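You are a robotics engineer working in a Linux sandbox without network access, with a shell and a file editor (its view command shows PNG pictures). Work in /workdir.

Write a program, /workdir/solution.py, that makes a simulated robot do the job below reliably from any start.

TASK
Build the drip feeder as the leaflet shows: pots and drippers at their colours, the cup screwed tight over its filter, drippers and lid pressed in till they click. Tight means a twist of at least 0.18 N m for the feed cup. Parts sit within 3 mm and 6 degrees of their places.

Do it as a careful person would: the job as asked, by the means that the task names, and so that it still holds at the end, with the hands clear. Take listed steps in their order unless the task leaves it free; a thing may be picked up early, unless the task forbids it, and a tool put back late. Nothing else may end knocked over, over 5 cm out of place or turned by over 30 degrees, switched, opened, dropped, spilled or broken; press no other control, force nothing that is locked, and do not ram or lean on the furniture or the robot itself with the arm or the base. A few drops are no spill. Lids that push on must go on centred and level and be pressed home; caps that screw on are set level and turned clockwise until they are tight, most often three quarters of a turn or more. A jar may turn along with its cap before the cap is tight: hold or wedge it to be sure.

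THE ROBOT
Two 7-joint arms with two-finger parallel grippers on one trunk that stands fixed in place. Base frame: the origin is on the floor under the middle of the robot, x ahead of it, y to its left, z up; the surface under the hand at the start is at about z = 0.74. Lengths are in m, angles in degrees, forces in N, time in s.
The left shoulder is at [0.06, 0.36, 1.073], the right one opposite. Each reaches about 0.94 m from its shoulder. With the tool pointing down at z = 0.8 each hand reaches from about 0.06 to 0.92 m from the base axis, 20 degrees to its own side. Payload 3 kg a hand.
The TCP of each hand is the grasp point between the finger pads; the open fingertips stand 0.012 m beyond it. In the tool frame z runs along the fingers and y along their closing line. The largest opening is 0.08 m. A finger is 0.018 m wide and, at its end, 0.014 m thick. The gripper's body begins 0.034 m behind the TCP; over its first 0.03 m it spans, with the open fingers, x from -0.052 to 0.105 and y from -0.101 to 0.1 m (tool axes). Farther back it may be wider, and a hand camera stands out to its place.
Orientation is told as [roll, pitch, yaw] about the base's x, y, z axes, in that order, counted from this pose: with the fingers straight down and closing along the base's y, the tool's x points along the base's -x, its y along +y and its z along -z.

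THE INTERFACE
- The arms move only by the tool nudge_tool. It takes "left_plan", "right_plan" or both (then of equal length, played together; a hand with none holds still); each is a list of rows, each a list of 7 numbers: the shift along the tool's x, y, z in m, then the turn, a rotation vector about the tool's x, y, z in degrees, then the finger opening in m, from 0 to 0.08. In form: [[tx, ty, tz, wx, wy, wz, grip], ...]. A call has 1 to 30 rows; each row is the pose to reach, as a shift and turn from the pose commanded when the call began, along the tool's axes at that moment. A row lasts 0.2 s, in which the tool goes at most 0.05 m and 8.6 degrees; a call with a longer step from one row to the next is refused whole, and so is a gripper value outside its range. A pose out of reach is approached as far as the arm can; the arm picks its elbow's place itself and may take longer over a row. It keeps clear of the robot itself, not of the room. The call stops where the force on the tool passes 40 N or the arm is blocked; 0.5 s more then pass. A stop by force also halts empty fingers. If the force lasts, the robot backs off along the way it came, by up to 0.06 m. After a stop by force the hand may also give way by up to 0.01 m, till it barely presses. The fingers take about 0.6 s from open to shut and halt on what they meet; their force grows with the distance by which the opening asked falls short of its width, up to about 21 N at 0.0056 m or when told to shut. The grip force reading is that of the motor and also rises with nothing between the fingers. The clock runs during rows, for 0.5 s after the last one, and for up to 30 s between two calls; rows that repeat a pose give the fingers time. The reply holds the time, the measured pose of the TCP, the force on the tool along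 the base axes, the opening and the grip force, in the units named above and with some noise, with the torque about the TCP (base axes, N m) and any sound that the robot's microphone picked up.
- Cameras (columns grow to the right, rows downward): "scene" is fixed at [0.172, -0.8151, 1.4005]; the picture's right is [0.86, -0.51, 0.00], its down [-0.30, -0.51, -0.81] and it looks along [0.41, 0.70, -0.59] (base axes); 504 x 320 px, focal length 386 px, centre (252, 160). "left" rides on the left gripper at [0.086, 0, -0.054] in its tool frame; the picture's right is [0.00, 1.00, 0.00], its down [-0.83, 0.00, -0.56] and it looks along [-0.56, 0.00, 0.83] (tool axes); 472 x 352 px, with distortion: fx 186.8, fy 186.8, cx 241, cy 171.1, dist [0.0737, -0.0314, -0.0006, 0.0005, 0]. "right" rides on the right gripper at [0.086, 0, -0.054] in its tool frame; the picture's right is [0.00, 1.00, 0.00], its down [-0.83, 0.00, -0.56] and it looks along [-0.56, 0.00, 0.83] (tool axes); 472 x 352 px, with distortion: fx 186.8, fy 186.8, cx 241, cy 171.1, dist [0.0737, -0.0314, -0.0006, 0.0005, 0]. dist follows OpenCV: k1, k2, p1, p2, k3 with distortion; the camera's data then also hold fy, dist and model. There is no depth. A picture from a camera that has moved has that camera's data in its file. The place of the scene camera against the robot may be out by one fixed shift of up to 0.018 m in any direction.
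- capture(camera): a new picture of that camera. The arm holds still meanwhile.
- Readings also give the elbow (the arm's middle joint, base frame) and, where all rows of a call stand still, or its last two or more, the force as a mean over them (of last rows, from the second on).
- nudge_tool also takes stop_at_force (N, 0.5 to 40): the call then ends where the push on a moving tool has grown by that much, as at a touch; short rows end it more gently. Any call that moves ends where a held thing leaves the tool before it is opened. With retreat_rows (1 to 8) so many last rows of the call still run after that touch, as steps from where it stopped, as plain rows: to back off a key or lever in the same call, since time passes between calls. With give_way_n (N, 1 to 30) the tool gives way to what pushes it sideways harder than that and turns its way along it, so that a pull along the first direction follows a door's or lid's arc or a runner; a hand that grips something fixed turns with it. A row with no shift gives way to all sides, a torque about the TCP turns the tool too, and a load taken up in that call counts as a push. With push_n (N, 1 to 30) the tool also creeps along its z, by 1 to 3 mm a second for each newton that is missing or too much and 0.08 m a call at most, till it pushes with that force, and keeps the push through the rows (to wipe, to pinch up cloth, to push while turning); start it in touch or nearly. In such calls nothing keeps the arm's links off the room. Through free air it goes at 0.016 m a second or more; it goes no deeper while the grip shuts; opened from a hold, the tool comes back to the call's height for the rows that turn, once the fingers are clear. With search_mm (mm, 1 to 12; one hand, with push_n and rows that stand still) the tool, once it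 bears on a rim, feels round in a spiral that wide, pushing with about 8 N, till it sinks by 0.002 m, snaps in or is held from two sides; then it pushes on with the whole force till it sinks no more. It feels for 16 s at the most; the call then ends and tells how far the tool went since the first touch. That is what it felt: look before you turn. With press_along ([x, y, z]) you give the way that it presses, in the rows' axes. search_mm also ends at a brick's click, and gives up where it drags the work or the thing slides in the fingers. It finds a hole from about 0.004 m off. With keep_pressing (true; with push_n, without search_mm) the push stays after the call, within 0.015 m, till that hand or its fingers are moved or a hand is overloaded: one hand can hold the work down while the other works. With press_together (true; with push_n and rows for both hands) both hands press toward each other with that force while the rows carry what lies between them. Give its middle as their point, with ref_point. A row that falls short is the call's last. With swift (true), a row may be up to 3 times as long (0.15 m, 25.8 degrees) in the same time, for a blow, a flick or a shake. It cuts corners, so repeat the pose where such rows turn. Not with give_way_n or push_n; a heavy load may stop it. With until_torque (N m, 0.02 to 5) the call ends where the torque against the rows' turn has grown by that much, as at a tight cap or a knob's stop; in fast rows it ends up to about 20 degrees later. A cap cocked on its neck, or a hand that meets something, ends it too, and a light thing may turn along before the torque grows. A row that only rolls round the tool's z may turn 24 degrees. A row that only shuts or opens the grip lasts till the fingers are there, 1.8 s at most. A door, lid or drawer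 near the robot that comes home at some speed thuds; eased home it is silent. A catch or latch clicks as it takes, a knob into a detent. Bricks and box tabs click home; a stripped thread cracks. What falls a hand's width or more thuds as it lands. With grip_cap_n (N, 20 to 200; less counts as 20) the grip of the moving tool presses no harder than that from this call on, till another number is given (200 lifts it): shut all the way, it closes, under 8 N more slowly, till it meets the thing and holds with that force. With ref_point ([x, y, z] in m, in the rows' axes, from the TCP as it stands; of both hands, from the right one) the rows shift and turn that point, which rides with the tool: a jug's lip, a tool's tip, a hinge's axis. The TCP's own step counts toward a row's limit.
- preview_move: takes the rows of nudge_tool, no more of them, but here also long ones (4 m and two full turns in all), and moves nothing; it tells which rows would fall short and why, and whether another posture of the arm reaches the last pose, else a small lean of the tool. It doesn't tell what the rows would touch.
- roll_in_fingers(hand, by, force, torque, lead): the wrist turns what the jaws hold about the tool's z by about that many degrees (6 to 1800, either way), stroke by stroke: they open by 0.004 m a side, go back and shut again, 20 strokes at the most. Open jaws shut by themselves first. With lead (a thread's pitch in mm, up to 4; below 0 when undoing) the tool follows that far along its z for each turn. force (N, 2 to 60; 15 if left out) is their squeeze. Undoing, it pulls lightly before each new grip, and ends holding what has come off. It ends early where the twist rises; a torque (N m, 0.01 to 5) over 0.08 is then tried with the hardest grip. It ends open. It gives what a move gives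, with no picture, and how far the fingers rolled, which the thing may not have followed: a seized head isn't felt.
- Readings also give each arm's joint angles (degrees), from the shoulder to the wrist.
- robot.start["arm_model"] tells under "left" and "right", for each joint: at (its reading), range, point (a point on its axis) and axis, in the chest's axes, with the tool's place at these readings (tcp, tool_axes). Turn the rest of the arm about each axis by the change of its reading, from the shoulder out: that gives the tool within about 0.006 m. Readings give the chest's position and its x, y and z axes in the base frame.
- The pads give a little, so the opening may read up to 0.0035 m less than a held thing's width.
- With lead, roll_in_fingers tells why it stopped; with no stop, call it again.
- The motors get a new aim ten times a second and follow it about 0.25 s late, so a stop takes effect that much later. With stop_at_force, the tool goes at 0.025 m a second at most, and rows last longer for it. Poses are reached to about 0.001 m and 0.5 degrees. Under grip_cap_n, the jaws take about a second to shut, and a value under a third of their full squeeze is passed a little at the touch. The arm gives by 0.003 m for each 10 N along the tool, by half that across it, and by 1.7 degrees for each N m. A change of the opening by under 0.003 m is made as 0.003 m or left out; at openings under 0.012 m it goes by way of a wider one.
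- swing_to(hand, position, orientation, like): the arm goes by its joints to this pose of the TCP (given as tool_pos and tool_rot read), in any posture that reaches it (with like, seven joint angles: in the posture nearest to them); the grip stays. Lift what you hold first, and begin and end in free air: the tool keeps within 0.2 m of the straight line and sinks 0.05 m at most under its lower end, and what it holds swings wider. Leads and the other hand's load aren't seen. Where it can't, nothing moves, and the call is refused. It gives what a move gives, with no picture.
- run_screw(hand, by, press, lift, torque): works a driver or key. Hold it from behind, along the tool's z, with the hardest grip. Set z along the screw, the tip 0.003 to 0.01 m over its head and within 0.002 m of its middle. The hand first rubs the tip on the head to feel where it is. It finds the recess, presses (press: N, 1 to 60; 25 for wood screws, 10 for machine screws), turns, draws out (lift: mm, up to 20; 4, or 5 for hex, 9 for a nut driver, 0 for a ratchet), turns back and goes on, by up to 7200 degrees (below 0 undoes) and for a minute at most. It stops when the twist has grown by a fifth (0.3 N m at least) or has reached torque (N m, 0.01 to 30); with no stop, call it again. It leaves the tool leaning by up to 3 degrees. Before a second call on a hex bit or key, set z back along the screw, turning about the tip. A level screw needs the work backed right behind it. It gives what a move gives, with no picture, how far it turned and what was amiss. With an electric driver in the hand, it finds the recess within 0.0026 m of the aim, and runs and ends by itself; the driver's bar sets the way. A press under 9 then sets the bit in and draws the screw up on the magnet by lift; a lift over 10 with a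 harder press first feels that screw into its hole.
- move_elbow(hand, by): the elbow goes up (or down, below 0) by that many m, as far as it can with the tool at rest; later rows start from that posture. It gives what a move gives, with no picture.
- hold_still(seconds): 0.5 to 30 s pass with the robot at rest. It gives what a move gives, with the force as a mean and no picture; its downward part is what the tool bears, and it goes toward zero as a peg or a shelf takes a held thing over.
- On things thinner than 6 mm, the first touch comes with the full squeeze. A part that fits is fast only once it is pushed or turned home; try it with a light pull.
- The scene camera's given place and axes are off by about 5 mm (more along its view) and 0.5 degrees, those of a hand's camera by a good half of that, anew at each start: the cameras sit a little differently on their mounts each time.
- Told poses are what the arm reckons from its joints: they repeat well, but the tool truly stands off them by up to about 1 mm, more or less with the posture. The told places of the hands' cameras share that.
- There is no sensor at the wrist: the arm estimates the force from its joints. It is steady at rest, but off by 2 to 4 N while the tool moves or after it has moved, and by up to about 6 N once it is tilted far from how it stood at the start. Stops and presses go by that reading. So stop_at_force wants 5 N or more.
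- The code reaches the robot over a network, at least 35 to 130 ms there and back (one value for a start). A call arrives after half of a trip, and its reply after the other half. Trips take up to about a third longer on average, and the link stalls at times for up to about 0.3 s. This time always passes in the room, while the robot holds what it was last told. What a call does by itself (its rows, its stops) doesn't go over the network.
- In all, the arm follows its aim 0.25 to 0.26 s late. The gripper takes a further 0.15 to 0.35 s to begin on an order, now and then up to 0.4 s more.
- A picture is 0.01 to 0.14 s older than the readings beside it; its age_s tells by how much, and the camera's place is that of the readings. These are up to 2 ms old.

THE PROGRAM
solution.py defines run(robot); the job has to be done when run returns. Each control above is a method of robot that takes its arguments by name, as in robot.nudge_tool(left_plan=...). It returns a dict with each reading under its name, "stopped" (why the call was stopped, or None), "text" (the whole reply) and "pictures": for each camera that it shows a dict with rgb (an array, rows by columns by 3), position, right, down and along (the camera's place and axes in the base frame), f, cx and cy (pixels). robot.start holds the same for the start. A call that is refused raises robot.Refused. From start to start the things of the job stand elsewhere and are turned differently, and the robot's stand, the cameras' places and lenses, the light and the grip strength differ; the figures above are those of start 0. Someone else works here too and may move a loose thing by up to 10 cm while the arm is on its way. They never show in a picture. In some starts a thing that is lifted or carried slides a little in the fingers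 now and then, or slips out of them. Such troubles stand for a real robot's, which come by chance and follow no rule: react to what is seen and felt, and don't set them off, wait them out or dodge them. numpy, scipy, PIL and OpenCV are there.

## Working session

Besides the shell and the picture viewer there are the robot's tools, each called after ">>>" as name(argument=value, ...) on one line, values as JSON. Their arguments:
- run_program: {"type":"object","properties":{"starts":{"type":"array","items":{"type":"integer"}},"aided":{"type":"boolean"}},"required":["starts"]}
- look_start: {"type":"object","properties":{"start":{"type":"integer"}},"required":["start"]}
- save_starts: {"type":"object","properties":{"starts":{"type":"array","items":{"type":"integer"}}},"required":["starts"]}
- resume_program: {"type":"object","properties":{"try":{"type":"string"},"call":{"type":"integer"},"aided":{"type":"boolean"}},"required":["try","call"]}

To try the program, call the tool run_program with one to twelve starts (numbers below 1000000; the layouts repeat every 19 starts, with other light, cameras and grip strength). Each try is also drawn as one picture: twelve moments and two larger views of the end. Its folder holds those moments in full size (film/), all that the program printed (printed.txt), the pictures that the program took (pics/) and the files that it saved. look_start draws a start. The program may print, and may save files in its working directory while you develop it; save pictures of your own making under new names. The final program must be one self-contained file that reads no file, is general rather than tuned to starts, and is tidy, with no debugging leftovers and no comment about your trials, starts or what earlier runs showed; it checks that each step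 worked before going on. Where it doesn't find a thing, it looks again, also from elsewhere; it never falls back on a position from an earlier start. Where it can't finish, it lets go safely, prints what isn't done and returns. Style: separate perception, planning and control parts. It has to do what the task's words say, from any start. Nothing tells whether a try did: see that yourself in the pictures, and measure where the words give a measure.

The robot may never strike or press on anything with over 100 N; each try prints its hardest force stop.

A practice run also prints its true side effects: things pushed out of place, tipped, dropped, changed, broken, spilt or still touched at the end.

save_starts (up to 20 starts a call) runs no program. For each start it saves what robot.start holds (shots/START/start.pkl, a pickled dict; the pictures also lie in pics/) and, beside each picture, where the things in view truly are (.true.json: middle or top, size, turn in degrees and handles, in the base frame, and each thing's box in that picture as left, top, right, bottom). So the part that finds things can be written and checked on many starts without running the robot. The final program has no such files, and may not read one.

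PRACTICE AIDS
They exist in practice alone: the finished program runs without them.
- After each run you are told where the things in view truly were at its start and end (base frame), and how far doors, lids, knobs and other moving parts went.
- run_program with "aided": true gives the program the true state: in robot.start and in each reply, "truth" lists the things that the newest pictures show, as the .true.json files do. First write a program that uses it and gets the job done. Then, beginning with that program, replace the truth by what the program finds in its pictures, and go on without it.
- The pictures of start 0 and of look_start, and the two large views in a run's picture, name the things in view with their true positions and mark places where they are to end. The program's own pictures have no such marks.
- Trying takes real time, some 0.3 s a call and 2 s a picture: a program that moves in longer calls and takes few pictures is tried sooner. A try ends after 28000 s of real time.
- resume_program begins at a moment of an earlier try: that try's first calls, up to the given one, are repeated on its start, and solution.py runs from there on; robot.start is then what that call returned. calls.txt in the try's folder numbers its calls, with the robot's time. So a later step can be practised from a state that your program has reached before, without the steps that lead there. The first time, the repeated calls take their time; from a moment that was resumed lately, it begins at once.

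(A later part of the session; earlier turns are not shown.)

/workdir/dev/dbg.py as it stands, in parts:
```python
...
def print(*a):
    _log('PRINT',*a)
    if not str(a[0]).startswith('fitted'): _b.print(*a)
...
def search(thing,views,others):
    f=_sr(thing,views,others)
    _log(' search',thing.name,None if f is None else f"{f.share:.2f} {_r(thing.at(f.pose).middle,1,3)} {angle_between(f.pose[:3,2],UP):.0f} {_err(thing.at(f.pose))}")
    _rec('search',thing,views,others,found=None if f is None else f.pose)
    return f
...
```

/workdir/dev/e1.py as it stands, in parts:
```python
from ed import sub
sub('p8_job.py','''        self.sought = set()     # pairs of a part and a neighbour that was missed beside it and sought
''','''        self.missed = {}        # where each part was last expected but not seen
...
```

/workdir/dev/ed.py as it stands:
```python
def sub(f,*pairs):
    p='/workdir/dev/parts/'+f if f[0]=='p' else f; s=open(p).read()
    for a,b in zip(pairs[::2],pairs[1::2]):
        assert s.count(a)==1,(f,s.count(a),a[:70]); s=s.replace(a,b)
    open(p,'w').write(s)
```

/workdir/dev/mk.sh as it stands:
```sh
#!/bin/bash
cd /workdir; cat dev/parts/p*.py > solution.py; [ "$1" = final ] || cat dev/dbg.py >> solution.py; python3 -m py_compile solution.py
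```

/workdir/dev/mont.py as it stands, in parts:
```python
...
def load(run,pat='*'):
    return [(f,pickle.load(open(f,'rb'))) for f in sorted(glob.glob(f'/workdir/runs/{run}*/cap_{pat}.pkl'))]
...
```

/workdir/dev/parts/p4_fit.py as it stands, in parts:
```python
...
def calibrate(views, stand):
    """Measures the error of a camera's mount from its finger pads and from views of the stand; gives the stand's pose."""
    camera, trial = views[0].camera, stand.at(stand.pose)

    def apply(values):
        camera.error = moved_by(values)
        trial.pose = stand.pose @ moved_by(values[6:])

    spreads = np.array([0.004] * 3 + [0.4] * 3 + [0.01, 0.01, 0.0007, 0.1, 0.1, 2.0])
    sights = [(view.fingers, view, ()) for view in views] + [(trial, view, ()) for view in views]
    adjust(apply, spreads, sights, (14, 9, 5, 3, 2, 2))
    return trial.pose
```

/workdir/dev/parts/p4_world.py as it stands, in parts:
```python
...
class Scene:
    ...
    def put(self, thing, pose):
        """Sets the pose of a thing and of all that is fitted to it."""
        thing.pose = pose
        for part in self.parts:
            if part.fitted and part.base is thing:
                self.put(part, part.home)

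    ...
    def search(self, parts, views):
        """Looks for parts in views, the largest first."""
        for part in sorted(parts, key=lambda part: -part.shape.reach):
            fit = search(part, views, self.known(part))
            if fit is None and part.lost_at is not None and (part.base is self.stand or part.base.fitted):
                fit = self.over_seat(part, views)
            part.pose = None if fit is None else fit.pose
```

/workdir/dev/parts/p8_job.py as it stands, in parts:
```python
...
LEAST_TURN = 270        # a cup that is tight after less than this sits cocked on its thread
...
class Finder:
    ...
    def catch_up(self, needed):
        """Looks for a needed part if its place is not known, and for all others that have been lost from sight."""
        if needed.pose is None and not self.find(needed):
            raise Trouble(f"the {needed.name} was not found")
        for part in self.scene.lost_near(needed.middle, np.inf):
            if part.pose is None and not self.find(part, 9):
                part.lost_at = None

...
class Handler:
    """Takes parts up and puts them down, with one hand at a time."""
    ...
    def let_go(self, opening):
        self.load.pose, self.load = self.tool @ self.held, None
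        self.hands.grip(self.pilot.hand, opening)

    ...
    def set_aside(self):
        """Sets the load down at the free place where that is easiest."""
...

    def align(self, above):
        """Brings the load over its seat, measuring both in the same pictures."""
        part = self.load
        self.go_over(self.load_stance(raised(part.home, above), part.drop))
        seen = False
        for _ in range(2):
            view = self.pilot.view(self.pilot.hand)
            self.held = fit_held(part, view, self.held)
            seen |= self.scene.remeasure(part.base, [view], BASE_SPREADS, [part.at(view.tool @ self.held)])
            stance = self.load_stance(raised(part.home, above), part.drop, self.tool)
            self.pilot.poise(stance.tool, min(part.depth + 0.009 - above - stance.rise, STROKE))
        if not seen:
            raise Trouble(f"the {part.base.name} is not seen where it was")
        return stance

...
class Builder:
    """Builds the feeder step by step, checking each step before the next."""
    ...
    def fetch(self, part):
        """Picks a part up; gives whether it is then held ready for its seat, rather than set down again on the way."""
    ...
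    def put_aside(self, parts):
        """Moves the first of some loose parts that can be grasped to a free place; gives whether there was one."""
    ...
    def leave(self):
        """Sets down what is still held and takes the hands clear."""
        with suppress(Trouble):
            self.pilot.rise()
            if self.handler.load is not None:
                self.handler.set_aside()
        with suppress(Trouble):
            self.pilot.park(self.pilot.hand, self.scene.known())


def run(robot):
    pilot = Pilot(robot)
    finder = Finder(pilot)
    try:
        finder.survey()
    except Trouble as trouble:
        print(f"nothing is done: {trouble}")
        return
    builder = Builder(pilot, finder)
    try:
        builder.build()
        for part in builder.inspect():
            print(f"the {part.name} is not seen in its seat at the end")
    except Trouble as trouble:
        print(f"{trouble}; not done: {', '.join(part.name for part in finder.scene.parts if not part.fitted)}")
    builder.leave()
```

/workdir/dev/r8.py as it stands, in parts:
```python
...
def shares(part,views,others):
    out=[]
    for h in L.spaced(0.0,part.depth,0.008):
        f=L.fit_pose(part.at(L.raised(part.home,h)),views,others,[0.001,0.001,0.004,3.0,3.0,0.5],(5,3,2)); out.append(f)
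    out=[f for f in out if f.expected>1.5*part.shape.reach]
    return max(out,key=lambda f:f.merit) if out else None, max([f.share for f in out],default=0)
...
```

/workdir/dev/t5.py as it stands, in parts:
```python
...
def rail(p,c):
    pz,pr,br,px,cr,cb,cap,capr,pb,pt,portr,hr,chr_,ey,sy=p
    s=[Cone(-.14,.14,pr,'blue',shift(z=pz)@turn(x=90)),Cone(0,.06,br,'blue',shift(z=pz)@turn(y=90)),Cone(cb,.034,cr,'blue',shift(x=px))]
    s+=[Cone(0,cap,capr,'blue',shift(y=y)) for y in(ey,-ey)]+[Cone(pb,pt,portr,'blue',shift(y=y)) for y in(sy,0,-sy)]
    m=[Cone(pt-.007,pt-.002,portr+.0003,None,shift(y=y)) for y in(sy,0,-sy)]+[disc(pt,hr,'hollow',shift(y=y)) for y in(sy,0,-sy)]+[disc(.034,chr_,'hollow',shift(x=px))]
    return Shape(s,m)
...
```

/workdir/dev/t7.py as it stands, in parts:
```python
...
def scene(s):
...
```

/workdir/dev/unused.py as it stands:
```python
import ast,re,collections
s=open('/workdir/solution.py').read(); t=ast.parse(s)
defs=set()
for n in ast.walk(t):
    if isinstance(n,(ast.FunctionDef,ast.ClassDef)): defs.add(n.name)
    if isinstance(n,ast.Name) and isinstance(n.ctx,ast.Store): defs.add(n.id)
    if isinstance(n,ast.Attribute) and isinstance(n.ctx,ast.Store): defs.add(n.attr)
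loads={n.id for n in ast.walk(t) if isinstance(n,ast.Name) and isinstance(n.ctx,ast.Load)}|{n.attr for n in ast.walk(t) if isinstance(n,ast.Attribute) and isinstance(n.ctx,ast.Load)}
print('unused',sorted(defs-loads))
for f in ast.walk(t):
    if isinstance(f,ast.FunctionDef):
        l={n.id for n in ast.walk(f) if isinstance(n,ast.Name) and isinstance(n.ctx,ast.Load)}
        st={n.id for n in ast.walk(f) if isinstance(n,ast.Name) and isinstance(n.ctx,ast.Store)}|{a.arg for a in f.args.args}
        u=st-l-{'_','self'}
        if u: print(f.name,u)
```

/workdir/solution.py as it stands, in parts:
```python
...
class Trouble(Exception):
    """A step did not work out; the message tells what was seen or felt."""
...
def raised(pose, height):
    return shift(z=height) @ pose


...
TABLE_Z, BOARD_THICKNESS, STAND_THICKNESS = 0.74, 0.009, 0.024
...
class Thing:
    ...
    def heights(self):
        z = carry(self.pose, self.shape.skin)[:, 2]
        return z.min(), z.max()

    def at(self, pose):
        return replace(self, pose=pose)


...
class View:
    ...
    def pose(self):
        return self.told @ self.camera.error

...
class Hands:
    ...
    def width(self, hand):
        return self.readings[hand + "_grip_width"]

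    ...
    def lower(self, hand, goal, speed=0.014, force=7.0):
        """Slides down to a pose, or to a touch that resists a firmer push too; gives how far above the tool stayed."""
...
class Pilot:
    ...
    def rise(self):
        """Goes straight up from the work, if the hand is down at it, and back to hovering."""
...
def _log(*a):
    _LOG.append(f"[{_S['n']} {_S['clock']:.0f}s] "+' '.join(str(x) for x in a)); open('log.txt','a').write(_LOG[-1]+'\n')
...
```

>>> run_program(starts=[84,85,86,87,88,89,90,91,92,93], aided=true)

```text
start 84: the program ran to its end; ended at 965 s after 530 calls; force stops 0; side effects: none; picture: runs/029_start84/film.png
truly, at the start (base frame, m): red seedling pot middle [0.598, -0.32, 0.787], turned 38.0 degrees; green seedling pot middle [0.525, 0.119, 0.787], turned 18.0 degrees; yellow seedling pot middle [0.488, 0.235, 0.778], turned -22.0 degrees; blue feed rail middle [0.753, -0.1, 0.766], turned -90.0 degrees; feed filter middle [0.64, 0.2, 0.764], turned -90.0 degrees; red dripper middle [0.64, 0.12, 0.773], turned -90.0 degrees; green dripper middle [0.573, -0.38, 0.757], turned 44.0 degrees; yellow dripper middle [0.682, -0.304, 0.757], turned 51.0 degrees; feed cup middle [0.672, -0.417, 0.794], turned 79.0 degrees; orange cup lid middle [0.708, 0.153, 0.763], turned 109.0 degrees; feeder stand middle [0.607, -0.1, 0.807], turned -90.0 degrees; feeder board middle [0.66, -0.1, 0.756], turned -90.0 degrees
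truly, at the end (base frame, m): red seedling pot middle [0.582, -0.014, 0.795], turned 20.0 degrees; green seedling pot middle [0.583, -0.1, 0.795], turned -119.0 degrees; yellow seedling pot middle [0.584, -0.184, 0.795], turned -172.0 degrees; blue feed rail middle [0.631, -0.1, 0.87], turned -90.0 degrees; red dripper middle [0.598, -0.015, 0.87], turned -101.0 degrees; green dripper middle [0.598, -0.1, 0.87], turned -86.0 degrees; yellow dripper middle [0.598, -0.185, 0.87], turned -78.0 degrees; feed cup middle [0.657, -0.1, 0.92], turned 91.0 degrees; orange cup lid middle [0.656, -0.1, 0.972], turned -86.0 degrees; muslin middle [0.597, -0.693, 0.757], its own corners [[0.703, -0.629, 0.741], [0.662, -0.735, 0.741], [0.624, -0.835, 0.761], [0.45, -0.622, 0.741]], 38% lying open

start 85: the program ran to its end; ended at 1144 s after 669 calls; force stops 0; side effects: none; picture: runs/029_start85/film.png
truly, at the start (base frame, m): red seedling pot middle [0.413, -0.215, 0.778], turned 89.0 degrees; green seedling pot middle [0.56, 0.12, 0.787], turned -90.0 degrees; yellow seedling pot middle [0.601, 0.295, 0.778], turned 65.0 degrees; blue feed rail middle [0.753, -0.1, 0.766], turned -90.0 degrees; feed filter middle [0.645, 0.189, 0.764], turned 25.0 degrees; red dripper middle [0.63, 0.102, 0.757], turned -120.0 degrees; green dripper middle [0.551, -0.463, 0.753], turned 43.0 degrees; yellow dripper middle [0.64, -0.32, 0.773], turned -90.0 degrees; feed cup middle [0.644, -0.516, 0.785], turned 95.0 degrees; orange cup lid middle [0.727, 0.151, 0.763], turned -117.0 degrees; feeder stand middle [0.607, -0.1, 0.807], turned -90.0 degrees; feeder board middle [0.66, -0.1, 0.756], turned -90.0 degrees
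truly, at the end (base frame, m): red seedling pot middle [0.582, -0.015, 0.795], turned 4.0 degrees; green seedling pot middle [0.582, -0.1, 0.795], turned -107.0 degrees; yellow seedling pot middle [0.581, -0.185, 0.795], turned 169.0 degrees; blue feed rail middle [0.631, -0.099, 0.87], turned -90.0 degrees; red dripper middle [0.598, -0.015, 0.87], turned -169.0 degrees; green dripper middle [0.598, -0.1, 0.87], turned 56.0 degrees; yellow dripper middle [0.598, -0.185, 0.87], turned -79.0 degrees; feed cup middle [0.657, -0.099, 0.92], turned -24.0 degrees; orange cup lid middle [0.656, -0.099, 0.972], turned 64.0 degrees; muslin middle [0.597, -0.693, 0.755], its own corners [[0.703, -0.63, 0.741], [0.662, -0.735, 0.741], [0.624, -0.836, 0.76], [0.443, -0.621, 0.742]], 39% lying open
red pot: it slipped out of the fingers
red pot: it slipped out of the fingers
green pot: it slipped out of the fingers
rail: it slipped out of the fingers
red dripper: it slipped out of the fingers
red dripper: there is no room for the hand
green dripper: it slipped out of the fingers

start 86: the program ran to its end; ended at 755 s after 434 calls; force stops 0; side effects: none; picture: runs/029_start86/film.png
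truly, at the start (base frame, m): red seedling pot middle [0.6, -0.347, 0.787], turned 29.0 degrees; green seedling pot middle [0.493, 0.128, 0.778], turned -45.0 degrees; yellow seedling pot middle [0.607, 0.228, 0.787], turned 170.0 degrees; blue feed rail middle [0.803, -0.1, 0.766], turned -90.0 degrees; feed filter middle [0.729, 0.191, 0.764], turned 153.0 degrees; red dripper middle [0.69, 0.12, 0.773], turned -90.0 degrees; green dripper middle [0.515, -0.372, 0.748], turned -59.0 degrees; yellow dripper middle [0.69, -0.32, 0.773], turned -90.0 degrees; feed cup middle [0.695, -0.4, 0.794], turned -90.0 degrees; orange cup lid middle [0.795, 0.103, 0.763], turned 77.0 degrees; muslin middle [0.646, -0.694, 0.757], its own corners [[0.753, -0.63, 0.741], [0.712, -0.735, 0.741], [0.673, -0.835, 0.761], [0.499, -0.622, 0.741]], 38% lying open; feeder stand middle [0.656, -0.1, 0.807], turned -90.0 degrees
truly, at the end (base frame, m): red seedling pot middle [0.633, -0.016, 0.795], turned 39.0 degrees; green seedling pot middle [0.633, -0.1, 0.795], turned 44.0 degrees; yellow seedling pot middle [0.633, -0.185, 0.795], turned 19.0 degrees; blue feed rail middle [0.681, -0.1, 0.87], turned -90.0 degrees; red dripper middle [0.648, -0.015, 0.87], turned -80.0 degrees; green dripper middle [0.648, -0.1, 0.87], turned -124.0 degrees; yellow dripper middle [0.648, -0.185, 0.87], turned -92.0 degrees; feed cup middle [0.707, -0.1, 0.92], turned -12.0 degrees; orange cup lid middle [0.706, -0.1, 0.972], turned 20.0 degrees

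start 87: the program ran to its end; ended at 916 s after 493 calls; force stops 0; side effects: none; picture: runs/029_start87/film.png
truly, at the start (base frame, m): red seedling pot middle [0.45, -0.344, 0.765], turned -100.0 degrees; green seedling pot middle [0.56, 0.12, 0.787], turned -90.0 degrees; yellow seedling pot middle [0.436, 0.218, 0.765], turned -77.0 degrees; blue feed rail middle [0.791, -0.229, 0.766], turned -112.0 degrees; feed filter middle [0.628, 0.238, 0.764], turned 83.0 degrees; red dripper middle [0.622, 0.144, 0.757], turned 123.0 degrees; green dripper middle [0.459, -0.427, 0.748], turned 62.0 degrees; yellow dripper middle [0.629, -0.338, 0.77], turned 92.0 degrees; feed cup middle [0.671, -0.493, 0.785], turned -150.0 degrees; orange cup lid middle [0.704, 0.145, 0.763], turned -172.0 degrees; feeder stand middle [0.607, -0.1, 0.807], turned -90.0 degrees; feeder board middle [0.66, -0.1, 0.756], turned -90.0 degrees
truly, at the end (base frame, m): red seedling pot middle [0.584, -0.015, 0.795], turned 142.0 degrees; green seedling pot middle [0.583, -0.1, 0.795], turned 165.0 degrees; yellow seedling pot middle [0.583, -0.185, 0.795], turned 130.0 degrees; blue feed rail middle [0.631, -0.1, 0.87], turned -90.0 degrees; red dripper middle [0.598, -0.015, 0.87], turned -72.0 degrees; green dripper middle [0.598, -0.1, 0.87], turned -107.0 degrees; yellow dripper middle [0.598, -0.185, 0.87], turned -162.0 degrees; feed cup middle [0.657, -0.1, 0.92], turned -101.0 degrees; orange cup lid middle [0.656, -0.1, 0.972], turned 15.0 degrees; muslin middle [0.596, -0.694, 0.757], its own corners [[0.703, -0.63, 0.741], [0.662, -0.735, 0.741], [0.623, -0.835, 0.761], [0.449, -0.622, 0.741]], 38% lying open

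start 88: the program ran to its end; ended at 809 s after 458 calls; force stops 0; side effects: none; picture: runs/029_start88/film.png
truly, at the start (base frame, m): red seedling pot middle [0.61, -0.32, 0.787], turned -90.0 degrees; green seedling pot middle [0.568, 0.122, 0.787], turned -130.0 degrees; yellow seedling pot middle [0.61, 0.2, 0.787], turned -90.0 degrees; blue feed rail middle [0.803, -0.1, 0.766], turned -90.0 degrees; feed filter middle [0.673, 0.306, 0.755], turned 148.0 degrees; red dripper middle [0.735, 0.108, 0.757], turned 169.0 degrees; green dripper middle [0.524, -0.378, 0.748], turned 47.0 degrees; yellow dripper middle [0.69, -0.32, 0.773], turned -90.0 degrees; feed cup middle [0.715, -0.519, 0.785], turned 174.0 degrees; orange cup lid middle [0.805, 0.107, 0.763], turned 42.0 degrees; feeder stand middle [0.657, -0.1, 0.807], turned -90.0 degrees; feeder leaflet middle [0.977, 0.175, 0.873], turned -90.0 degrees; feeder board middle [0.71, -0.1, 0.756], turned -90.0 degrees
truly, at the end (base frame, m): red seedling pot middle [0.632, -0.015, 0.795], turned -180.0 degrees; green seedling pot middle [0.634, -0.1, 0.795], turned 168.0 degrees; yellow seedling pot middle [0.633, -0.184, 0.795], turned 135.0 degrees; blue feed rail middle [0.681, -0.1, 0.87], turned -90.0 degrees; red dripper middle [0.648, -0.015, 0.87], turned -41.0 degrees; green dripper middle [0.648, -0.1, 0.87], turned -103.0 degrees; yellow dripper middle [0.648, -0.185, 0.87], turned -79.0 degrees; feed cup middle [0.707, -0.1, 0.92], turned 86.0 degrees; orange cup lid middle [0.706, -0.1, 0.972], turned -32.0 degrees
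filter: it stuck 12 mm over its seat

start 89: the program ran to its end; ended at 941 s after 533 calls; force stops 0; side effects: none; picture: runs/029_start89/film.png
truly, at the start (base frame, m): red seedling pot middle [0.549, -0.234, 0.765], turned -83.0 degrees; green seedling pot middle [0.502, 0.246, 0.778], turned -176.0 degrees; yellow seedling pot middle [0.679, 0.292, 0.787], turned -177.0 degrees; blue feed rail middle [0.853, 0.0, 0.766], turned -90.0 degrees; feed filter middle [0.761, 0.382, 0.755], turned -14.0 degrees; red dripper middle [0.74, 0.22, 0.773], turned -90.0 degrees; green dripper middle [0.659, -0.359, 0.754], turned -25.0 degrees; yellow dripper middle [0.712, -0.238, 0.757], turned -169.0 degrees; feed cup middle [0.783, -0.306, 0.794], turned -26.0 degrees; orange cup lid middle [0.82, 0.23, 0.763], turned -90.0 degrees; muslin middle [0.697, -0.593, 0.757], its own corners [[0.803, -0.529, 0.741], [0.762, -0.635, 0.741], [0.724, -0.735, 0.761], [0.55, -0.522, 0.741]], 38% lying open; feeder stand middle [0.706, 0.0, 0.807], turned -90.0 degrees; feeder board middle [0.76, 0.0, 0.756], turned -90.0 degrees
truly, at the end (base frame, m): red seedling pot middle [0.683, 0.085, 0.795], turned 139.0 degrees; green seedling pot middle [0.683, 0.0, 0.795], turned -130.0 degrees; yellow seedling pot middle [0.683, -0.085, 0.795], turned -109.0 degrees; blue feed rail middle [0.731, 0.0, 0.87], turned -90.0 degrees; red dripper middle [0.698, 0.085, 0.87], turned -101.0 degrees; green dripper middle [0.698, 0.0, 0.87], turned -169.0 degrees; yellow dripper middle [0.698, -0.085, 0.87], turned 177.0 degrees; feed cup middle [0.757, 0.0, 0.92], turned -174.0 degrees; orange cup lid middle [0.756, 0.0, 0.972], turned -163.0 degrees
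red dripper: it slipped out of the fingers

start 90: the program ran to its end; ended at 928 s after 520 calls; force stops 0; side effects: none; picture: runs/029_start90/film.png
truly, at the start (base frame, m): red seedling pot middle [0.575, -0.336, 0.787], turned -91.0 degrees; green seedling pot middle [0.514, 0.113, 0.778], turned -47.0 degrees; yellow seedling pot middle [0.633, 0.222, 0.787], turned -40.0 degrees; blue feed rail middle [0.803, -0.1, 0.766], turned -90.0 degrees; feed filter middle [0.714, 0.213, 0.764], turned 75.0 degrees; red dripper middle [0.691, 0.159, 0.757], turned 76.0 degrees; green dripper middle [0.529, -0.447, 0.748], turned 65.0 degrees; yellow dripper middle [0.68, -0.298, 0.77], turned 72.0 degrees; feed cup middle [0.689, -0.563, 0.769], turned -177.0 degrees; orange cup lid middle [0.807, 0.134, 0.763], turned -62.0 degrees; feeder stand middle [0.657, -0.1, 0.807], turned -90.0 degrees; feeder board middle [0.71, -0.1, 0.756], turned -90.0 degrees
truly, at the end (base frame, m): red seedling pot middle [0.632, -0.015, 0.795], turned -153.0 degrees; green seedling pot middle [0.633, -0.1, 0.795], turned 45.0 degrees; yellow seedling pot middle [0.633, -0.184, 0.795], turned 172.0 degrees; blue feed rail middle [0.681, -0.1, 0.87], turned -90.0 degrees; red dripper middle [0.648, -0.015, 0.87], turned -38.0 degrees; green dripper middle [0.648, -0.1, 0.87], turned -95.0 degrees; yellow dripper middle [0.648, -0.185, 0.87], turned -38.0 degrees; feed cup middle [0.707, -0.1, 0.92], turned 132.0 degrees; orange cup lid middle [0.706, -0.1, 0.972], turned -136.0 degrees
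filter: it stuck 11 mm over its seat

start 91: the program ran to its end; ended at 1022 s after 565 calls; force stops 0; side effects: none; picture: runs/029_start91/film.png
truly, at the start (base frame, m): red seedling pot middle [0.638, -0.303, 0.778], turned -46.0 degrees; green seedling pot middle [0.638, 0.074, 0.778], turned -137.0 degrees; yellow seedling pot middle [0.593, 0.159, 0.765], turned 91.0 degrees; blue feed rail middle [0.903, -0.15, 0.766], turned -90.0 degrees; feed filter middle [0.816, 0.171, 0.764], turned -50.0 degrees; red dripper middle [0.815, 0.111, 0.757], turned -93.0 degrees; green dripper middle [0.608, -0.447, 0.748], turned 76.0 degrees; yellow dripper middle [0.824, -0.358, 0.757], turned -155.0 degrees; feed cup middle [0.81, -0.431, 0.794], turned -37.0 degrees; orange cup lid middle [0.912, 0.114, 0.763], turned 85.0 degrees; feeder stand middle [0.757, -0.15, 0.807], turned -90.0 degrees; feeder board middle [0.81, -0.15, 0.756], turned -90.0 degrees; feeder leaflet middle [1.079, 0.129, 0.873], turned -89.0 degrees
truly, at the end (base frame, m): red seedling pot middle [0.733, -0.064, 0.795], turned -105.0 degrees; green seedling pot middle [0.733, -0.149, 0.795], turned -31.0 degrees; yellow seedling pot middle [0.734, -0.235, 0.795], turned -124.0 degrees; blue feed rail middle [0.781, -0.15, 0.87], turned -90.0 degrees; red dripper middle [0.748, -0.065, 0.87], turned -8.0 degrees; green dripper middle [0.748, -0.15, 0.87], turned -139.0 degrees; yellow dripper middle [0.748, -0.235, 0.87], turned -146.0 degrees; feed cup middle [0.807, -0.15, 0.92], turned -39.0 degrees; orange cup lid middle [0.806, -0.15, 0.972], turned 103.0 degrees

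start 92: the program ran to its end; ended at 773 s after 458 calls; force stops 0; side effects: none; picture: runs/029_start92/film.png
truly, at the start (base frame, m): red seedling pot middle [0.561, -0.336, 0.778], turned -35.0 degrees; green seedling pot middle [0.543, 0.112, 0.765], turned 129.0 degrees; yellow seedling pot middle [0.56, 0.262, 0.778], turned 109.0 degrees; blue feed rail middle [0.853, -0.1, 0.766], turned -90.0 degrees; feed filter middle [0.763, 0.314, 0.755], turned 141.0 degrees; red dripper middle [0.74, 0.12, 0.773], turned -90.0 degrees; green dripper middle [0.7, -0.386, 0.757], turned -93.0 degrees; yellow dripper middle [0.76, -0.346, 0.757], turned 165.0 degrees; feed cup middle [0.774, -0.442, 0.794], turned 72.0 degrees; orange cup lid middle [0.824, 0.175, 0.763], turned 167.0 degrees; feeder stand middle [0.707, -0.1, 0.807], turned -90.0 degrees; feeder board middle [0.76, -0.1, 0.756], turned -90.0 degrees
truly, at the end (base frame, m): red seedling pot middle [0.683, -0.015, 0.795], turned -95.0 degrees; green seedling pot middle [0.682, -0.1, 0.795], turned 49.0 degrees; yellow seedling pot middle [0.683, -0.184, 0.795], turned -49.0 degrees; blue feed rail middle [0.731, -0.1, 0.87], turned -90.0 degrees; red dripper middle [0.698, -0.015, 0.87], turned -86.0 degrees; green dripper middle [0.698, -0.1, 0.87], turned -139.0 degrees; yellow dripper middle [0.698, -0.185, 0.87], turned 109.0 degrees; feed cup middle [0.757, -0.1, 0.92], turned -17.0 degrees; orange cup lid middle [0.756, -0.1, 0.972], turned 136.0 degrees
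yellow dripper: it slipped out of the fingers

start 93: the program ran to its end; ended at 825 s after 453 calls; force stops 0; side effects: none; picture: runs/029_start93/film.png
truly, at the start (base frame, m): red seedling pot middle [0.56, -0.37, 0.787], turned -90.0 degrees; green seedling pot middle [0.514, 0.101, 0.787], turned 43.0 degrees; yellow seedling pot middle [0.373, 0.107, 0.778], turned -2.0 degrees; blue feed rail middle [0.753, -0.15, 0.766], turned -90.0 degrees; feed filter middle [0.644, 0.172, 0.764], turned 77.0 degrees; red dripper middle [0.649, 0.095, 0.757], turned -143.0 degrees; green dripper middle [0.468, -0.407, 0.748], turned 69.0 degrees; yellow dripper middle [0.666, -0.394, 0.757], turned 104.0 degrees; feed cup middle [0.667, -0.474, 0.794], turned -118.0 degrees; orange cup lid middle [0.767, 0.155, 0.763], turned 1.0 degrees; feeder stand middle [0.606, -0.15, 0.807], turned -90.0 degrees; feeder board middle [0.66, -0.15, 0.756], turned -90.0 degrees
truly, at the end (base frame, m): red seedling pot middle [0.583, -0.065, 0.795], turned -91.0 degrees; green seedling pot middle [0.582, -0.149, 0.795], turned 141.0 degrees; yellow seedling pot middle [0.583, -0.235, 0.795], turned -153.0 degrees; blue feed rail middle [0.631, -0.15, 0.87], turned -90.0 degrees; red dripper middle [0.598, -0.065, 0.87], turned -60.0 degrees; green dripper middle [0.598, -0.15, 0.87], turned -27.0 degrees; yellow dripper middle [0.598, -0.235, 0.87], turned -79.0 degrees; feed cup middle [0.657, -0.15, 0.92], turned -70.0 degrees; orange cup lid middle [0.656, -0.15, 0.972], turned -72.0 degrees
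```

```bash
cd /workdir; for r in runs/029_*; do echo "$r snaps $(grep -c 'heard: snap' $r/log.txt) other: $(grep -o 'heard: [a-z ]*' $r/log.txt | grep -v snap | sort | uniq -c | tr '\n' ' ') $(grep END $r/log.txt)"; grep 'roll_' $r/log.txt | sed 's/.*\] 0\.[0-9]* //' | cut -c1-220; done; python3 dev/dips.py '029_*' | sed -n '/== filter/,$p' | cut -c1-170
```

```text
runs/029_start84 snaps 4 other:  [530 965s] END real 1118 cpu 74 MB 195
fingers rolled: 360.0 strokes: 3
fingers rolled: 319.0 strokes: 4 stopped: the twist at the wrist rose to the torque asked for
runs/029_start85 snaps 4 other:       1 heard: thud       1 heard: thud stopped in row   [669 1144s] END real 1355 cpu 109 MB 196
fingers rolled: 360.0 strokes: 3
fingers rolled: 317.0 strokes: 4 stopped: the twist at the wrist rose to the torque asked for
runs/029_start86 snaps 4 other:  [434 755s] END real 922 cpu 59 MB 198
fingers rolled: 360.0 strokes: 3
fingers rolled: 316.0 strokes: 4 stopped: the twist at the wrist rose to the torque asked for
runs/029_start87 snaps 4 other:  [493 916s] END real 1080 cpu 76 MB 195
fingers rolled: 360.0 strokes: 4
fingers rolled: 317.0 strokes: 5 stopped: the twist at the wrist rose to the torque asked for
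runs/029_start88 snaps 4 other:  [458 809s] END real 906 cpu 59 MB 196
fingers rolled: 360.0 strokes: 4
fingers rolled: 318.0 strokes: 5 stopped: the twist at the wrist rose to the torque asked for
runs/029_start89 snaps 4 other:  [533 941s] END real 1116 cpu 76 MB 196
fingers rolled: 360.0 strokes: 3
fingers rolled: 323.0 strokes: 5 stopped: the twist at the wrist rose to the torque asked for
runs/029_start90 snaps 4 other:  [520 928s] END real 1034 cpu 74 MB 198
fingers rolled: 360.0 strokes: 3
fingers rolled: 316.0 strokes: 4 stopped: the twist at the wrist rose to the torque asked for
runs/029_start91 snaps 4 other:  [565 1022s] END real 1245 cpu 88 MB 198
fingers rolled: 360.0 strokes: 3
fingers rolled: 311.0 strokes: 4 stopped: the twist at the wrist rose to the torque asked for
runs/029_start92 snaps 4 other:       1 heard: thud stopped in row   [458 773s] END real 945 cpu 66 MB 196
fingers rolled: 360.0 strokes: 3
fingers rolled: 317.0 strokes: 4 stopped: the twist at the wrist rose to the torque asked for
runs/029_start93 snaps 4 other:  [453 825s] END real 956 cpu 59 MB 196
fingers rolled: 360.0 strokes: 3
fingers rolled: 313.0 strokes: 4 stopped: the twist at the wrist rose to the torque asked for
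== filter 12
   029/84 d3.0 d3.0 d1.7 d1.5 d0.1 m7:-0.2
   029/85 d2.7 d2.2 d1.5 d0.4 m7:-0.3
   029/86 d1.8 d1.9 d4.2 d1.8 m7:0.1
   029/87 d2.4 d4.6 d2.4 m7:-0.1
   029/88 d3.9 d2.0 d2.2 d1.6 7N@912.3 12N@913.3  filter: it stuck 12 mm over its seat
   029/88 d-0.1 m7:0.3
   029/89 d2.6 d2.9 d2.8 d-0.2 m7:0.9
   029/90 d3.3 d3.4 d3.5 d4.0 d3.6 d4.0 d3.9 d1.8 7N@911.4 12N@911.5  filter: it stuck 11 mm over its seat
   029/90 d1.3 d1.0 m7:0.3
   029/91 d2.4 d2.8 d2.4 d-0.3 m7:0.3
   029/92 d1.3 d-0.0 m7:-0.3
   029/93 d1.9 d2.0 d1.5 d2.2 d1.7 d-0.3 m7:0.1
== cup 10
   029/84 d0.5 m7:1.0 m12:-0.2
   029/85 d0.0 m7:0.3 m12:0.1
   029/86 d0.2 m7:0.9 m12:0.3
   029/87 d-0.1 m7:0.8 m12:-0.4
   029/88 d-0.1 m7:0.6 m12:-0.4
   029/89 d0.2 m7:1.9 m12:-0.1
   029/90 d-0.3 m7:1.5 m12:-0.2
   029/91 d-0.3 m7:-0.3 m12:-0.2
   029/92 d0.2 m7:-0.6 m12:-0.1
   029/93 d0.2 m7:0.7 m12:-0.1
== lid 10
   029/84 d-0.3 m7:3.3 26N@985.6! m26:10.3
   029/85 d2.3 d1.7 d0.9 m7:2.2 26N@984.8! m26:10.3
   029/86 d2.0 d-0.3 m7:3.4 26N@985.3! m26:10.4
   029/87 d1.1 7N@985.4!
   029/88 d0.2 m7:3.5 26N@984.8! m26:10.5
   029/89 d0.0 m7:3.8 26N@985.2! m26:10.4
   029/90 d-0.4 m7:3.6 26N@984.0! m26:10.4
   029/91 d0.8 m7:3.2 26N@984.0! m26:10.4
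   029/92 d-0.3 m7:3.7 26N@986.3! m26:10.5
   029/93 d1.4 d0.5 7N@986.9 26N@985.6! m26:10.5
```

```bash
cd /workdir; cat > dev/dips3.py <<'EOF'
import re,glob,sys,collections,json,numpy as np
out=collections.defaultdict(list)
for f in sorted(sum((glob.glob(f'/workdir/runs/{p}/log.txt') for p in sys.argv[1:]),[])):
    L=open(f).read().split('\n'); name=None; seq=None
    for l in L:
        m=re.search(r'PLAN .* (left|right) c.*lean(\d+)',l)
        if m: hand=m.group(1)[0]+m.group(2)
        m=re.search(r'held (.*) shares.*ERR(\S+)',l)
        if m: name=m.group(1).split()[-1]; he=np.array(json.loads(m.group(2)))
        m=re.search(r'remeasure rail.*ERR(\S+)',l)
        if m: be=np.array(json.loads(m.group(1)))
        m=re.search(r'dip (\S+) (\S+)',l)
        if m:
            if seq is None: seq=[]; out[name].append((f.split('/')[-2].replace('_start','/'),hand,seq,(he-be) if name in('filter','lid','cup','dripper') else he))
            seq.append((np.array(json.loads(m.group(1))),float(m.group(2)))); continue
        if seq is not None and re.search('seated|PRINT|remeasure|roll_|settle',l): seq=None
for n,h,s,e in out['filter']: print(n,h,len(s),(s[-1][0]-s[0][0])[:2].round(1),'first',s[0][1],'last',s[-1][1],'err',e.round(1))
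EOF
python3 dev/dips3.py '02[6-9]_*'
```

```text
026/59 l0 6 [1.5 2.3] first 2.8 last 1.3 err [-0.3  1.   0.6]
026/67 l0 2 [-1.3 -0.5] first 3.8 last 1.8 err [-1.1 -0.4  0.8]
026/68 l0 3 [1.7 0.3] first 2.2 last -0.2 err [-1.3  0.1  0.7]
026/69 l10 2 [ 0.7 -1. ] first 2.3 last 0.3 err [ 0.1 -0.6  1.2]
026/70 l40 1 [0. 0.] first -0.1 last -0.1 err [0.7 1.  0.9]
026/71 l0 4 [-0.8 -2. ] first 2.5 last 1.2 err [-0.3 -1.4  1. ]
026/72 l40 1 [0. 0.] first 0.7 last 0.7 err [ 0.2 -0.3  0.8]
026/72 l40 1 [0. 0.] first 0.2 last 0.2 err [-0.1 -1.4  0. ]
026/72 r0 1 [0. 0.] first 0.1 last 0.1 err [ 1.1 -0.3 -0.4]
026/73 l10 1 [0. 0.] first 0.9 last 0.9 err [ 1.3 -0.8 -0.4]
027/74 l0 3 [0.3 1.8] first 2.5 last 1.1 err [ 0.2 -0.2  0.4]
027/75 l0 6 [ 0.2 -3. ] first 4.8 last 2.6 err [-0.4 -0.5  1.4]
027/76 l0 4 [1. 2.] first 2.9 last 1.1 err [-1.1  0.1  0.4]
027/77 l0 2 [-0.3 -1. ] first 1.7 last 0.1 err [-0.8 -0.1  1.1]
027/78 l0 5 [1.  2.5] first 2.2 last 0.2 err [-0.6 -0.1  0.6]
027/79 l30 1 [0. 0.] first -0.5 last -0.5 err [ 1.9 -0.8  1.1]
027/80 r0 1 [0. 0.] first 0.5 last 0.5 err [-0.5  0.3 -0.3]
027/81 l10 1 [0. 0.] first 1.2 last 1.2 err [ 0.8 -0.6  0.8]
027/82 l0 1 [0. 0.] first -0.6 last -0.6 err [ 1.1 -0.8  0.4]
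028/61 l30 2 [ 1.  -0.7] first 2.0 last -0.4 err [ 4.8 -2.7 -0.1]
028/72 l40 1 [0. 0.] first 0.5 last 0.5 err [-0.2 -0.4  0.8]
028/78 l0 4 [1.5 2. ] first 2.4 last 0.3 err [-1.   0.   0.9]
028/82 l0 1 [0. 0.] first -0.2 last -0.2 err [ 1.1 -0.4  0.1]
028/83 l0 3 [-1.  -1.2] first 3.9 last 1.6 err [-0.8  0.6  0.4]
029/84 l0 5 [-0.5  2. ] first 3.0 last 0.1 err [-0.5 -0.6  1.2]
029/85 l0 4 [ 2.  -1.5] first 2.7 last 0.4 err [0.3 0.4 0.7]
029/86 l0 4 [-0.8 -1.5] first 1.8 last 1.8 err [-0.1  0.1  0.5]
029/87 l0 3 [0.  1.3] first 2.4 last 2.4 err [-1.3  0.8  0.9]
029/88 l0 4 [-0.7  1.5] first 3.9 last 1.6 err [-0.6 -0.2  0.7]
029/88 l0 1 [0. 0.] first -0.1 last -0.1 err [ 0.1 -0.5  0.3]
029/89 l40 4 [0.  1.5] first 2.6 last -0.2 err [-0.1 -0.1  1.7]
029/90 l0 8 [-2.5  0.5] first 3.3 last 1.8 err [-0.6 -0.3  0.3]
029/90 l0 2 [-0.7 -0.8] first 1.3 last 1.0 err [-0.1 -0.5  0.8]
029/91 l40 4 [ 1.3 -0.7] first 2.4 last -0.3 err [-0.6 -0.9  0.4]
029/92 l10 2 [ 0.7 -0.8] first 1.3 last -0.0 err [ 2.1 -1.5  0.5]
029/93 l0 6 [2.  1.2] first 1.9 last -0.3 err [-1.2  0.6  1.1]
```

```bash
cd /workdir/dev; cat > e_.py <<'EOF'
from ed import sub
sub('p4_fit.py',
'"""Measures the error of a camera\'s mount from its finger pads and from views of the stand; gives the stand\'s pose."""',
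'"""Measures the error of a camera\'s mount on its finger pads and on the stand; gives the stand\'s pose."""')
sub('p4_world.py',
"""            if fit is None and part.lost_at is not None and (part.base is self.stand or part.base.fitted):
""","""            has_seat = part.base is self.stand or part.base.fitted and part.base.pose is not None
            if fit is None and part.lost_at is not None and has_seat:
""")
sub('p8_job.py',
"""    def align(self, above):""","""    def sink(self):
        \"\"\"Lowers the load where it is until it rests on something, and lets go.\"\"\"
        hand, height = self.pilot.hand, self.load.at(self.tool @ self.held).heights[0] - TABLE_Z
        self.hands.lower(hand, raised(self.tool, -height), 0.025)
        self.pilot.work = self.tool
        self.let_go(min(self.hands.width(hand) + 0.014, 0.08))
        self.pilot.rise()

    def align(self, above):""",
"""        \"\"\"Sets down what is still held and takes the hands clear.\"\"\"
        with suppress(Trouble):
            self.pilot.rise()
            if self.handler.load is not None:
                self.handler.set_aside()
""","""        \"\"\"Sets down what is still held, at a free place or else where it is, and takes the hands clear.\"\"\"
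        for put_down in self.handler.set_aside, self.handler.sink:
            with suppress(Trouble):
                self.pilot.rise()
                if self.handler.load is not None:
                    put_down()
""",
"""if not part.fitted)}")
    builder.leave()""","""if not part.fitted)}")
    finally:
        builder.leave()""")
EOF
python3 e_.py; ./mk.sh
cat > inj.py <<'EOF'


# ---- fault injection, chosen by the stand's place
import os as _os
_fit=Builder.fit; _done=set()
def _steal(self):
    rail=self.scene.rail; kids=[p for p in self.scene.parts if p.fitted and p.base is rail]
    rail.fitted=False
    for k in kids: k.pose=None; k.fitted=False
    ok=self.put_aside([rail]); _log('STOLEN',ok)
    for k in kids: k.fitted=True
    rail.fitted=True; self.scene.put(rail,rail.home)
def _f(self,part):
    global LEAST_TURN
    b=self.scene.board.middle; mode=(round(b[0]*20),round(b[1]*20))
    if not _done: _done.add(0); _log('MODE',mode,_os.getcwd())
    if mode==(14,-2) and part.name=='red dripper' and 1 not in _done: _done.add(1); _steal(self)
    if mode==(15,-2) and part.name=='green dripper' and 1 not in _done: _done.add(1); _steal(self)
    if mode==(13,-3) and part.name=='cup' and 1 not in _done:
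        _done.add(1); LEAST_TURN=900; _sc=Builder.screw
        def sc(s,p):
            global LEAST_TURN
            try: _sc(s,p)
            finally: LEAST_TURN=270
        Builder.screw=sc
    if mode==(13,-2) and part.name=='green pot':
        self.finder.catch_up(part); self.fetch(part)
        def no(s): raise Trouble('no place')
        Handler.set_aside=no
        raise Trouble('injected')
    _fit(self,part)
Builder.fit=_f
EOF
cat inj.py >> ../solution.py; python3 -m py_compile ../solution.py
```

```text
(no output)
```

>>> run_program(starts=[86,92,93,84], aided=true)

```text
start 86: the program ran to its end; ended at 976 s after 569 calls; force stops 0; side effects: none; picture: runs/030_start86/film.png
truly, at the start (base frame, m): red seedling pot middle [0.6, -0.347, 0.787], turned 29.0 degrees; green seedling pot middle [0.493, 0.128, 0.778], turned -45.0 degrees; yellow seedling pot middle [0.607, 0.228, 0.787], turned 170.0 degrees; blue feed rail middle [0.803, -0.1, 0.766], turned -90.0 degrees; feed filter middle [0.729, 0.191, 0.764], turned 153.0 degrees; red dripper middle [0.69, 0.12, 0.773], turned -90.0 degrees; green dripper middle [0.515, -0.372, 0.748], turned -59.0 degrees; yellow dripper middle [0.69, -0.32, 0.773], turned -90.0 degrees; feed cup middle [0.695, -0.4, 0.794], turned -90.0 degrees; orange cup lid middle [0.795, 0.103, 0.763], turned 77.0 degrees; muslin middle [0.646, -0.694, 0.757], its own corners [[0.753, -0.63, 0.741], [0.712, -0.735, 0.741], [0.673, -0.835, 0.761], [0.499, -0.622, 0.741]], 38% lying open; feeder stand middle [0.656, -0.1, 0.807], turned -90.0 degrees
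truly, at the end (base frame, m): red seedling pot middle [0.633, -0.016, 0.795], turned 30.0 degrees; green seedling pot middle [0.633, -0.1, 0.795], turned 41.0 degrees; yellow seedling pot middle [0.631, -0.184, 0.795], turned 4.0 degrees; blue feed rail middle [0.68, -0.1, 0.87], turned -90.0 degrees; red dripper middle [0.647, -0.015, 0.87], turned 63.0 degrees; green dripper middle [0.647, -0.1, 0.87], turned -123.0 degrees; yellow dripper middle [0.647, -0.185, 0.87], turned -92.0 degrees; feed cup middle [0.707, -0.1, 0.92], turned -90.0 degrees; orange cup lid middle [0.706, -0.1, 0.972], turned 18.0 degrees
green pot: it is no longer where it was
red dripper: the rail is not seen where it was
red dripper: the rail is not seen where it was
the rail is no longer on its posts

start 92: the program ran to its end; ended at 1212 s after 736 calls; force stops 0; side effects: none; picture: runs/030_start92/film.png
truly, at the start (base frame, m): red seedling pot middle [0.561, -0.336, 0.778], turned -35.0 degrees; green seedling pot middle [0.543, 0.112, 0.765], turned 129.0 degrees; yellow seedling pot middle [0.56, 0.262, 0.778], turned 109.0 degrees; blue feed rail middle [0.853, -0.1, 0.766], turned -90.0 degrees; feed filter middle [0.763, 0.314, 0.755], turned 141.0 degrees; red dripper middle [0.74, 0.12, 0.773], turned -90.0 degrees; green dripper middle [0.7, -0.386, 0.757], turned -93.0 degrees; yellow dripper middle [0.76, -0.346, 0.757], turned 165.0 degrees; feed cup middle [0.774, -0.442, 0.794], turned 72.0 degrees; orange cup lid middle [0.824, 0.175, 0.763], turned 167.0 degrees; feeder stand middle [0.707, -0.1, 0.807], turned -90.0 degrees; feeder board middle [0.76, -0.1, 0.756], turned -90.0 degrees
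truly, at the end (base frame, m): red seedling pot middle [0.683, -0.016, 0.795], turned -95.0 degrees; green seedling pot middle [0.682, -0.1, 0.795], turned 47.0 degrees; yellow seedling pot middle [0.682, -0.185, 0.795], turned -13.0 degrees; blue feed rail middle [0.731, -0.1, 0.87], turned -90.0 degrees; red dripper middle [0.698, -0.015, 0.87], turned -88.0 degrees; green dripper middle [0.698, -0.1, 0.87], turned -124.0 degrees; yellow dripper middle [0.698, -0.185, 0.87], turned -161.0 degrees; feed cup middle [0.757, -0.1, 0.92], turned 69.0 degrees; orange cup lid middle [0.756, -0.1, 0.972], turned 125.0 degrees
green pot: it slipped out of the fingers
yellow pot: it slipped out of the fingers
green dripper: the rail is not seen where it was
green dripper: the rail is not seen where it was
green dripper: the right hand was stopped 11 mm short
the rail is no longer on its posts
cup: it slipped out of the fingers

start 93: the program ran to its end; ended at 969 s after 464 calls; force stops 0; side effects: none; picture: runs/030_start93/film.png
truly, at the start (base frame, m): red seedling pot middle [0.56, -0.37, 0.787], turned -90.0 degrees; green seedling pot middle [0.514, 0.101, 0.787], turned 43.0 degrees; yellow seedling pot middle [0.373, 0.107, 0.778], turned -2.0 degrees; blue feed rail middle [0.753, -0.15, 0.766], turned -90.0 degrees; feed filter middle [0.644, 0.172, 0.764], turned 77.0 degrees; red dripper middle [0.649, 0.095, 0.757], turned -143.0 degrees; green dripper middle [0.468, -0.407, 0.748], turned 69.0 degrees; yellow dripper middle [0.666, -0.394, 0.757], turned 104.0 degrees; feed cup middle [0.667, -0.474, 0.794], turned -118.0 degrees; orange cup lid middle [0.767, 0.155, 0.763], turned 1.0 degrees; feeder stand middle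 [0.606, -0.15, 0.807], turned -90.0 degrees; feeder board middle [0.66, -0.15, 0.756], turned -90.0 degrees
truly, at the end (base frame, m): red seedling pot middle [0.583, -0.064, 0.795], turned -89.0 degrees; green seedling pot middle [0.582, -0.149, 0.795], turned 139.0 degrees; yellow seedling pot middle [0.583, -0.235, 0.795], turned -153.0 degrees; blue feed rail middle [0.631, -0.15, 0.87], turned -90.0 degrees; red dripper middle [0.598, -0.065, 0.87], turned -57.0 degrees; green dripper middle [0.598, -0.15, 0.87], turned -31.0 degrees; yellow dripper middle [0.598, -0.235, 0.87], turned -79.0 degrees; feed cup middle [0.657, -0.15, 0.92], turned 170.0 degrees; orange cup lid middle [0.656, -0.15, 0.972], turned -71.0 degrees
cup: it became tight too soon and was undone again

start 84: the program ran to its end; ended at 176 s after 122 calls; force stops 0; side effects: none; picture: runs/030_start84/film.png
truly, at the start (base frame, m): red seedling pot middle [0.598, -0.32, 0.787], turned 38.0 degrees; green seedling pot middle [0.525, 0.119, 0.787], turned 18.0 degrees; yellow seedling pot middle [0.488, 0.235, 0.778], turned -22.0 degrees; blue feed rail middle [0.753, -0.1, 0.766], turned -90.0 degrees; feed filter middle [0.64, 0.2, 0.764], turned -90.0 degrees; red dripper middle [0.64, 0.12, 0.773], turned -90.0 degrees; green dripper middle [0.573, -0.38, 0.757], turned 44.0 degrees; yellow dripper middle [0.682, -0.304, 0.757], turned 51.0 degrees; feed cup middle [0.672, -0.417, 0.794], turned 79.0 degrees; orange cup lid middle [0.708, 0.153, 0.763], turned 109.0 degrees; feeder stand middle [0.607, -0.1, 0.807], turned -90.0 degrees; feeder board middle [0.66, -0.1, 0.756], turned -90.0 degrees
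truly, at the end (base frame, m): red seedling pot middle [0.582, -0.015, 0.795], turned 24.0 degrees; green seedling pot middle [0.525, 0.12, 0.787], turned 18.0 degrees; yellow seedling pot middle [0.488, 0.235, 0.778], turned -22.0 degrees; blue feed rail middle [0.753, -0.1, 0.766], turned -90.0 degrees; feed filter middle [0.64, 0.2, 0.764], turned -90.0 degrees; red dripper middle [0.64, 0.12, 0.773], turned -90.0 degrees; green dripper middle [0.573, -0.38, 0.757], turned 44.0 degrees; yellow dripper middle [0.682, -0.304, 0.757], turned 51.0 degrees; feed cup middle [0.672, -0.417, 0.794], turned 79.0 degrees; orange cup lid middle [0.708, 0.153, 0.763], turned 109.0 degrees; muslin middle [0.597, -0.693, 0.757], its own corners [[0.703, -0.629, 0.741], [0.662, -0.735, 0.741], [0.624, -0.835, 0.761], [0.45, -0.622, 0.741]], 38% lying open
red pot: it is no longer where it was
injected; not done: green pot, yellow pot, rail, red dripper, green dripper, yellow dripper, filter, cup, lid
```

```bash
cd /workdir; dev/mk.sh final; awk 'length>120{print FILENAME": "FNR": "length}' solution.py; python3 dev/unused.py; grep -n "open(\|truth\|_log\|imwrite" solution.py; tail -22 solution.py; md5sum solution.py; cp solution.py dev/final_a.py
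```

```text
unused ['_', '__getitem__', '__init__']
outline {'eye'}
                    put_down()
        with suppress(Trouble):
            self.pilot.park(self.pilot.hand, self.scene.known())


def run(robot):
    pilot = Pilot(robot)
    finder = Finder(pilot)
    try:
        finder.survey()
    except Trouble as trouble:
        print(f"nothing is done: {trouble}")
        return
    builder = Builder(pilot, finder)
    try:
        builder.build()
        for part in builder.inspect():
            print(f"the {part.name} is not seen in its seat at the end")
    except Trouble as trouble:
        print(f"{trouble}; not done: {', '.join(part.name for part in finder.scene.parts if not part.fitted)}")
    finally:
        builder.leave()
6211b8af29c5c83174ec811319f45895  solution.py
```

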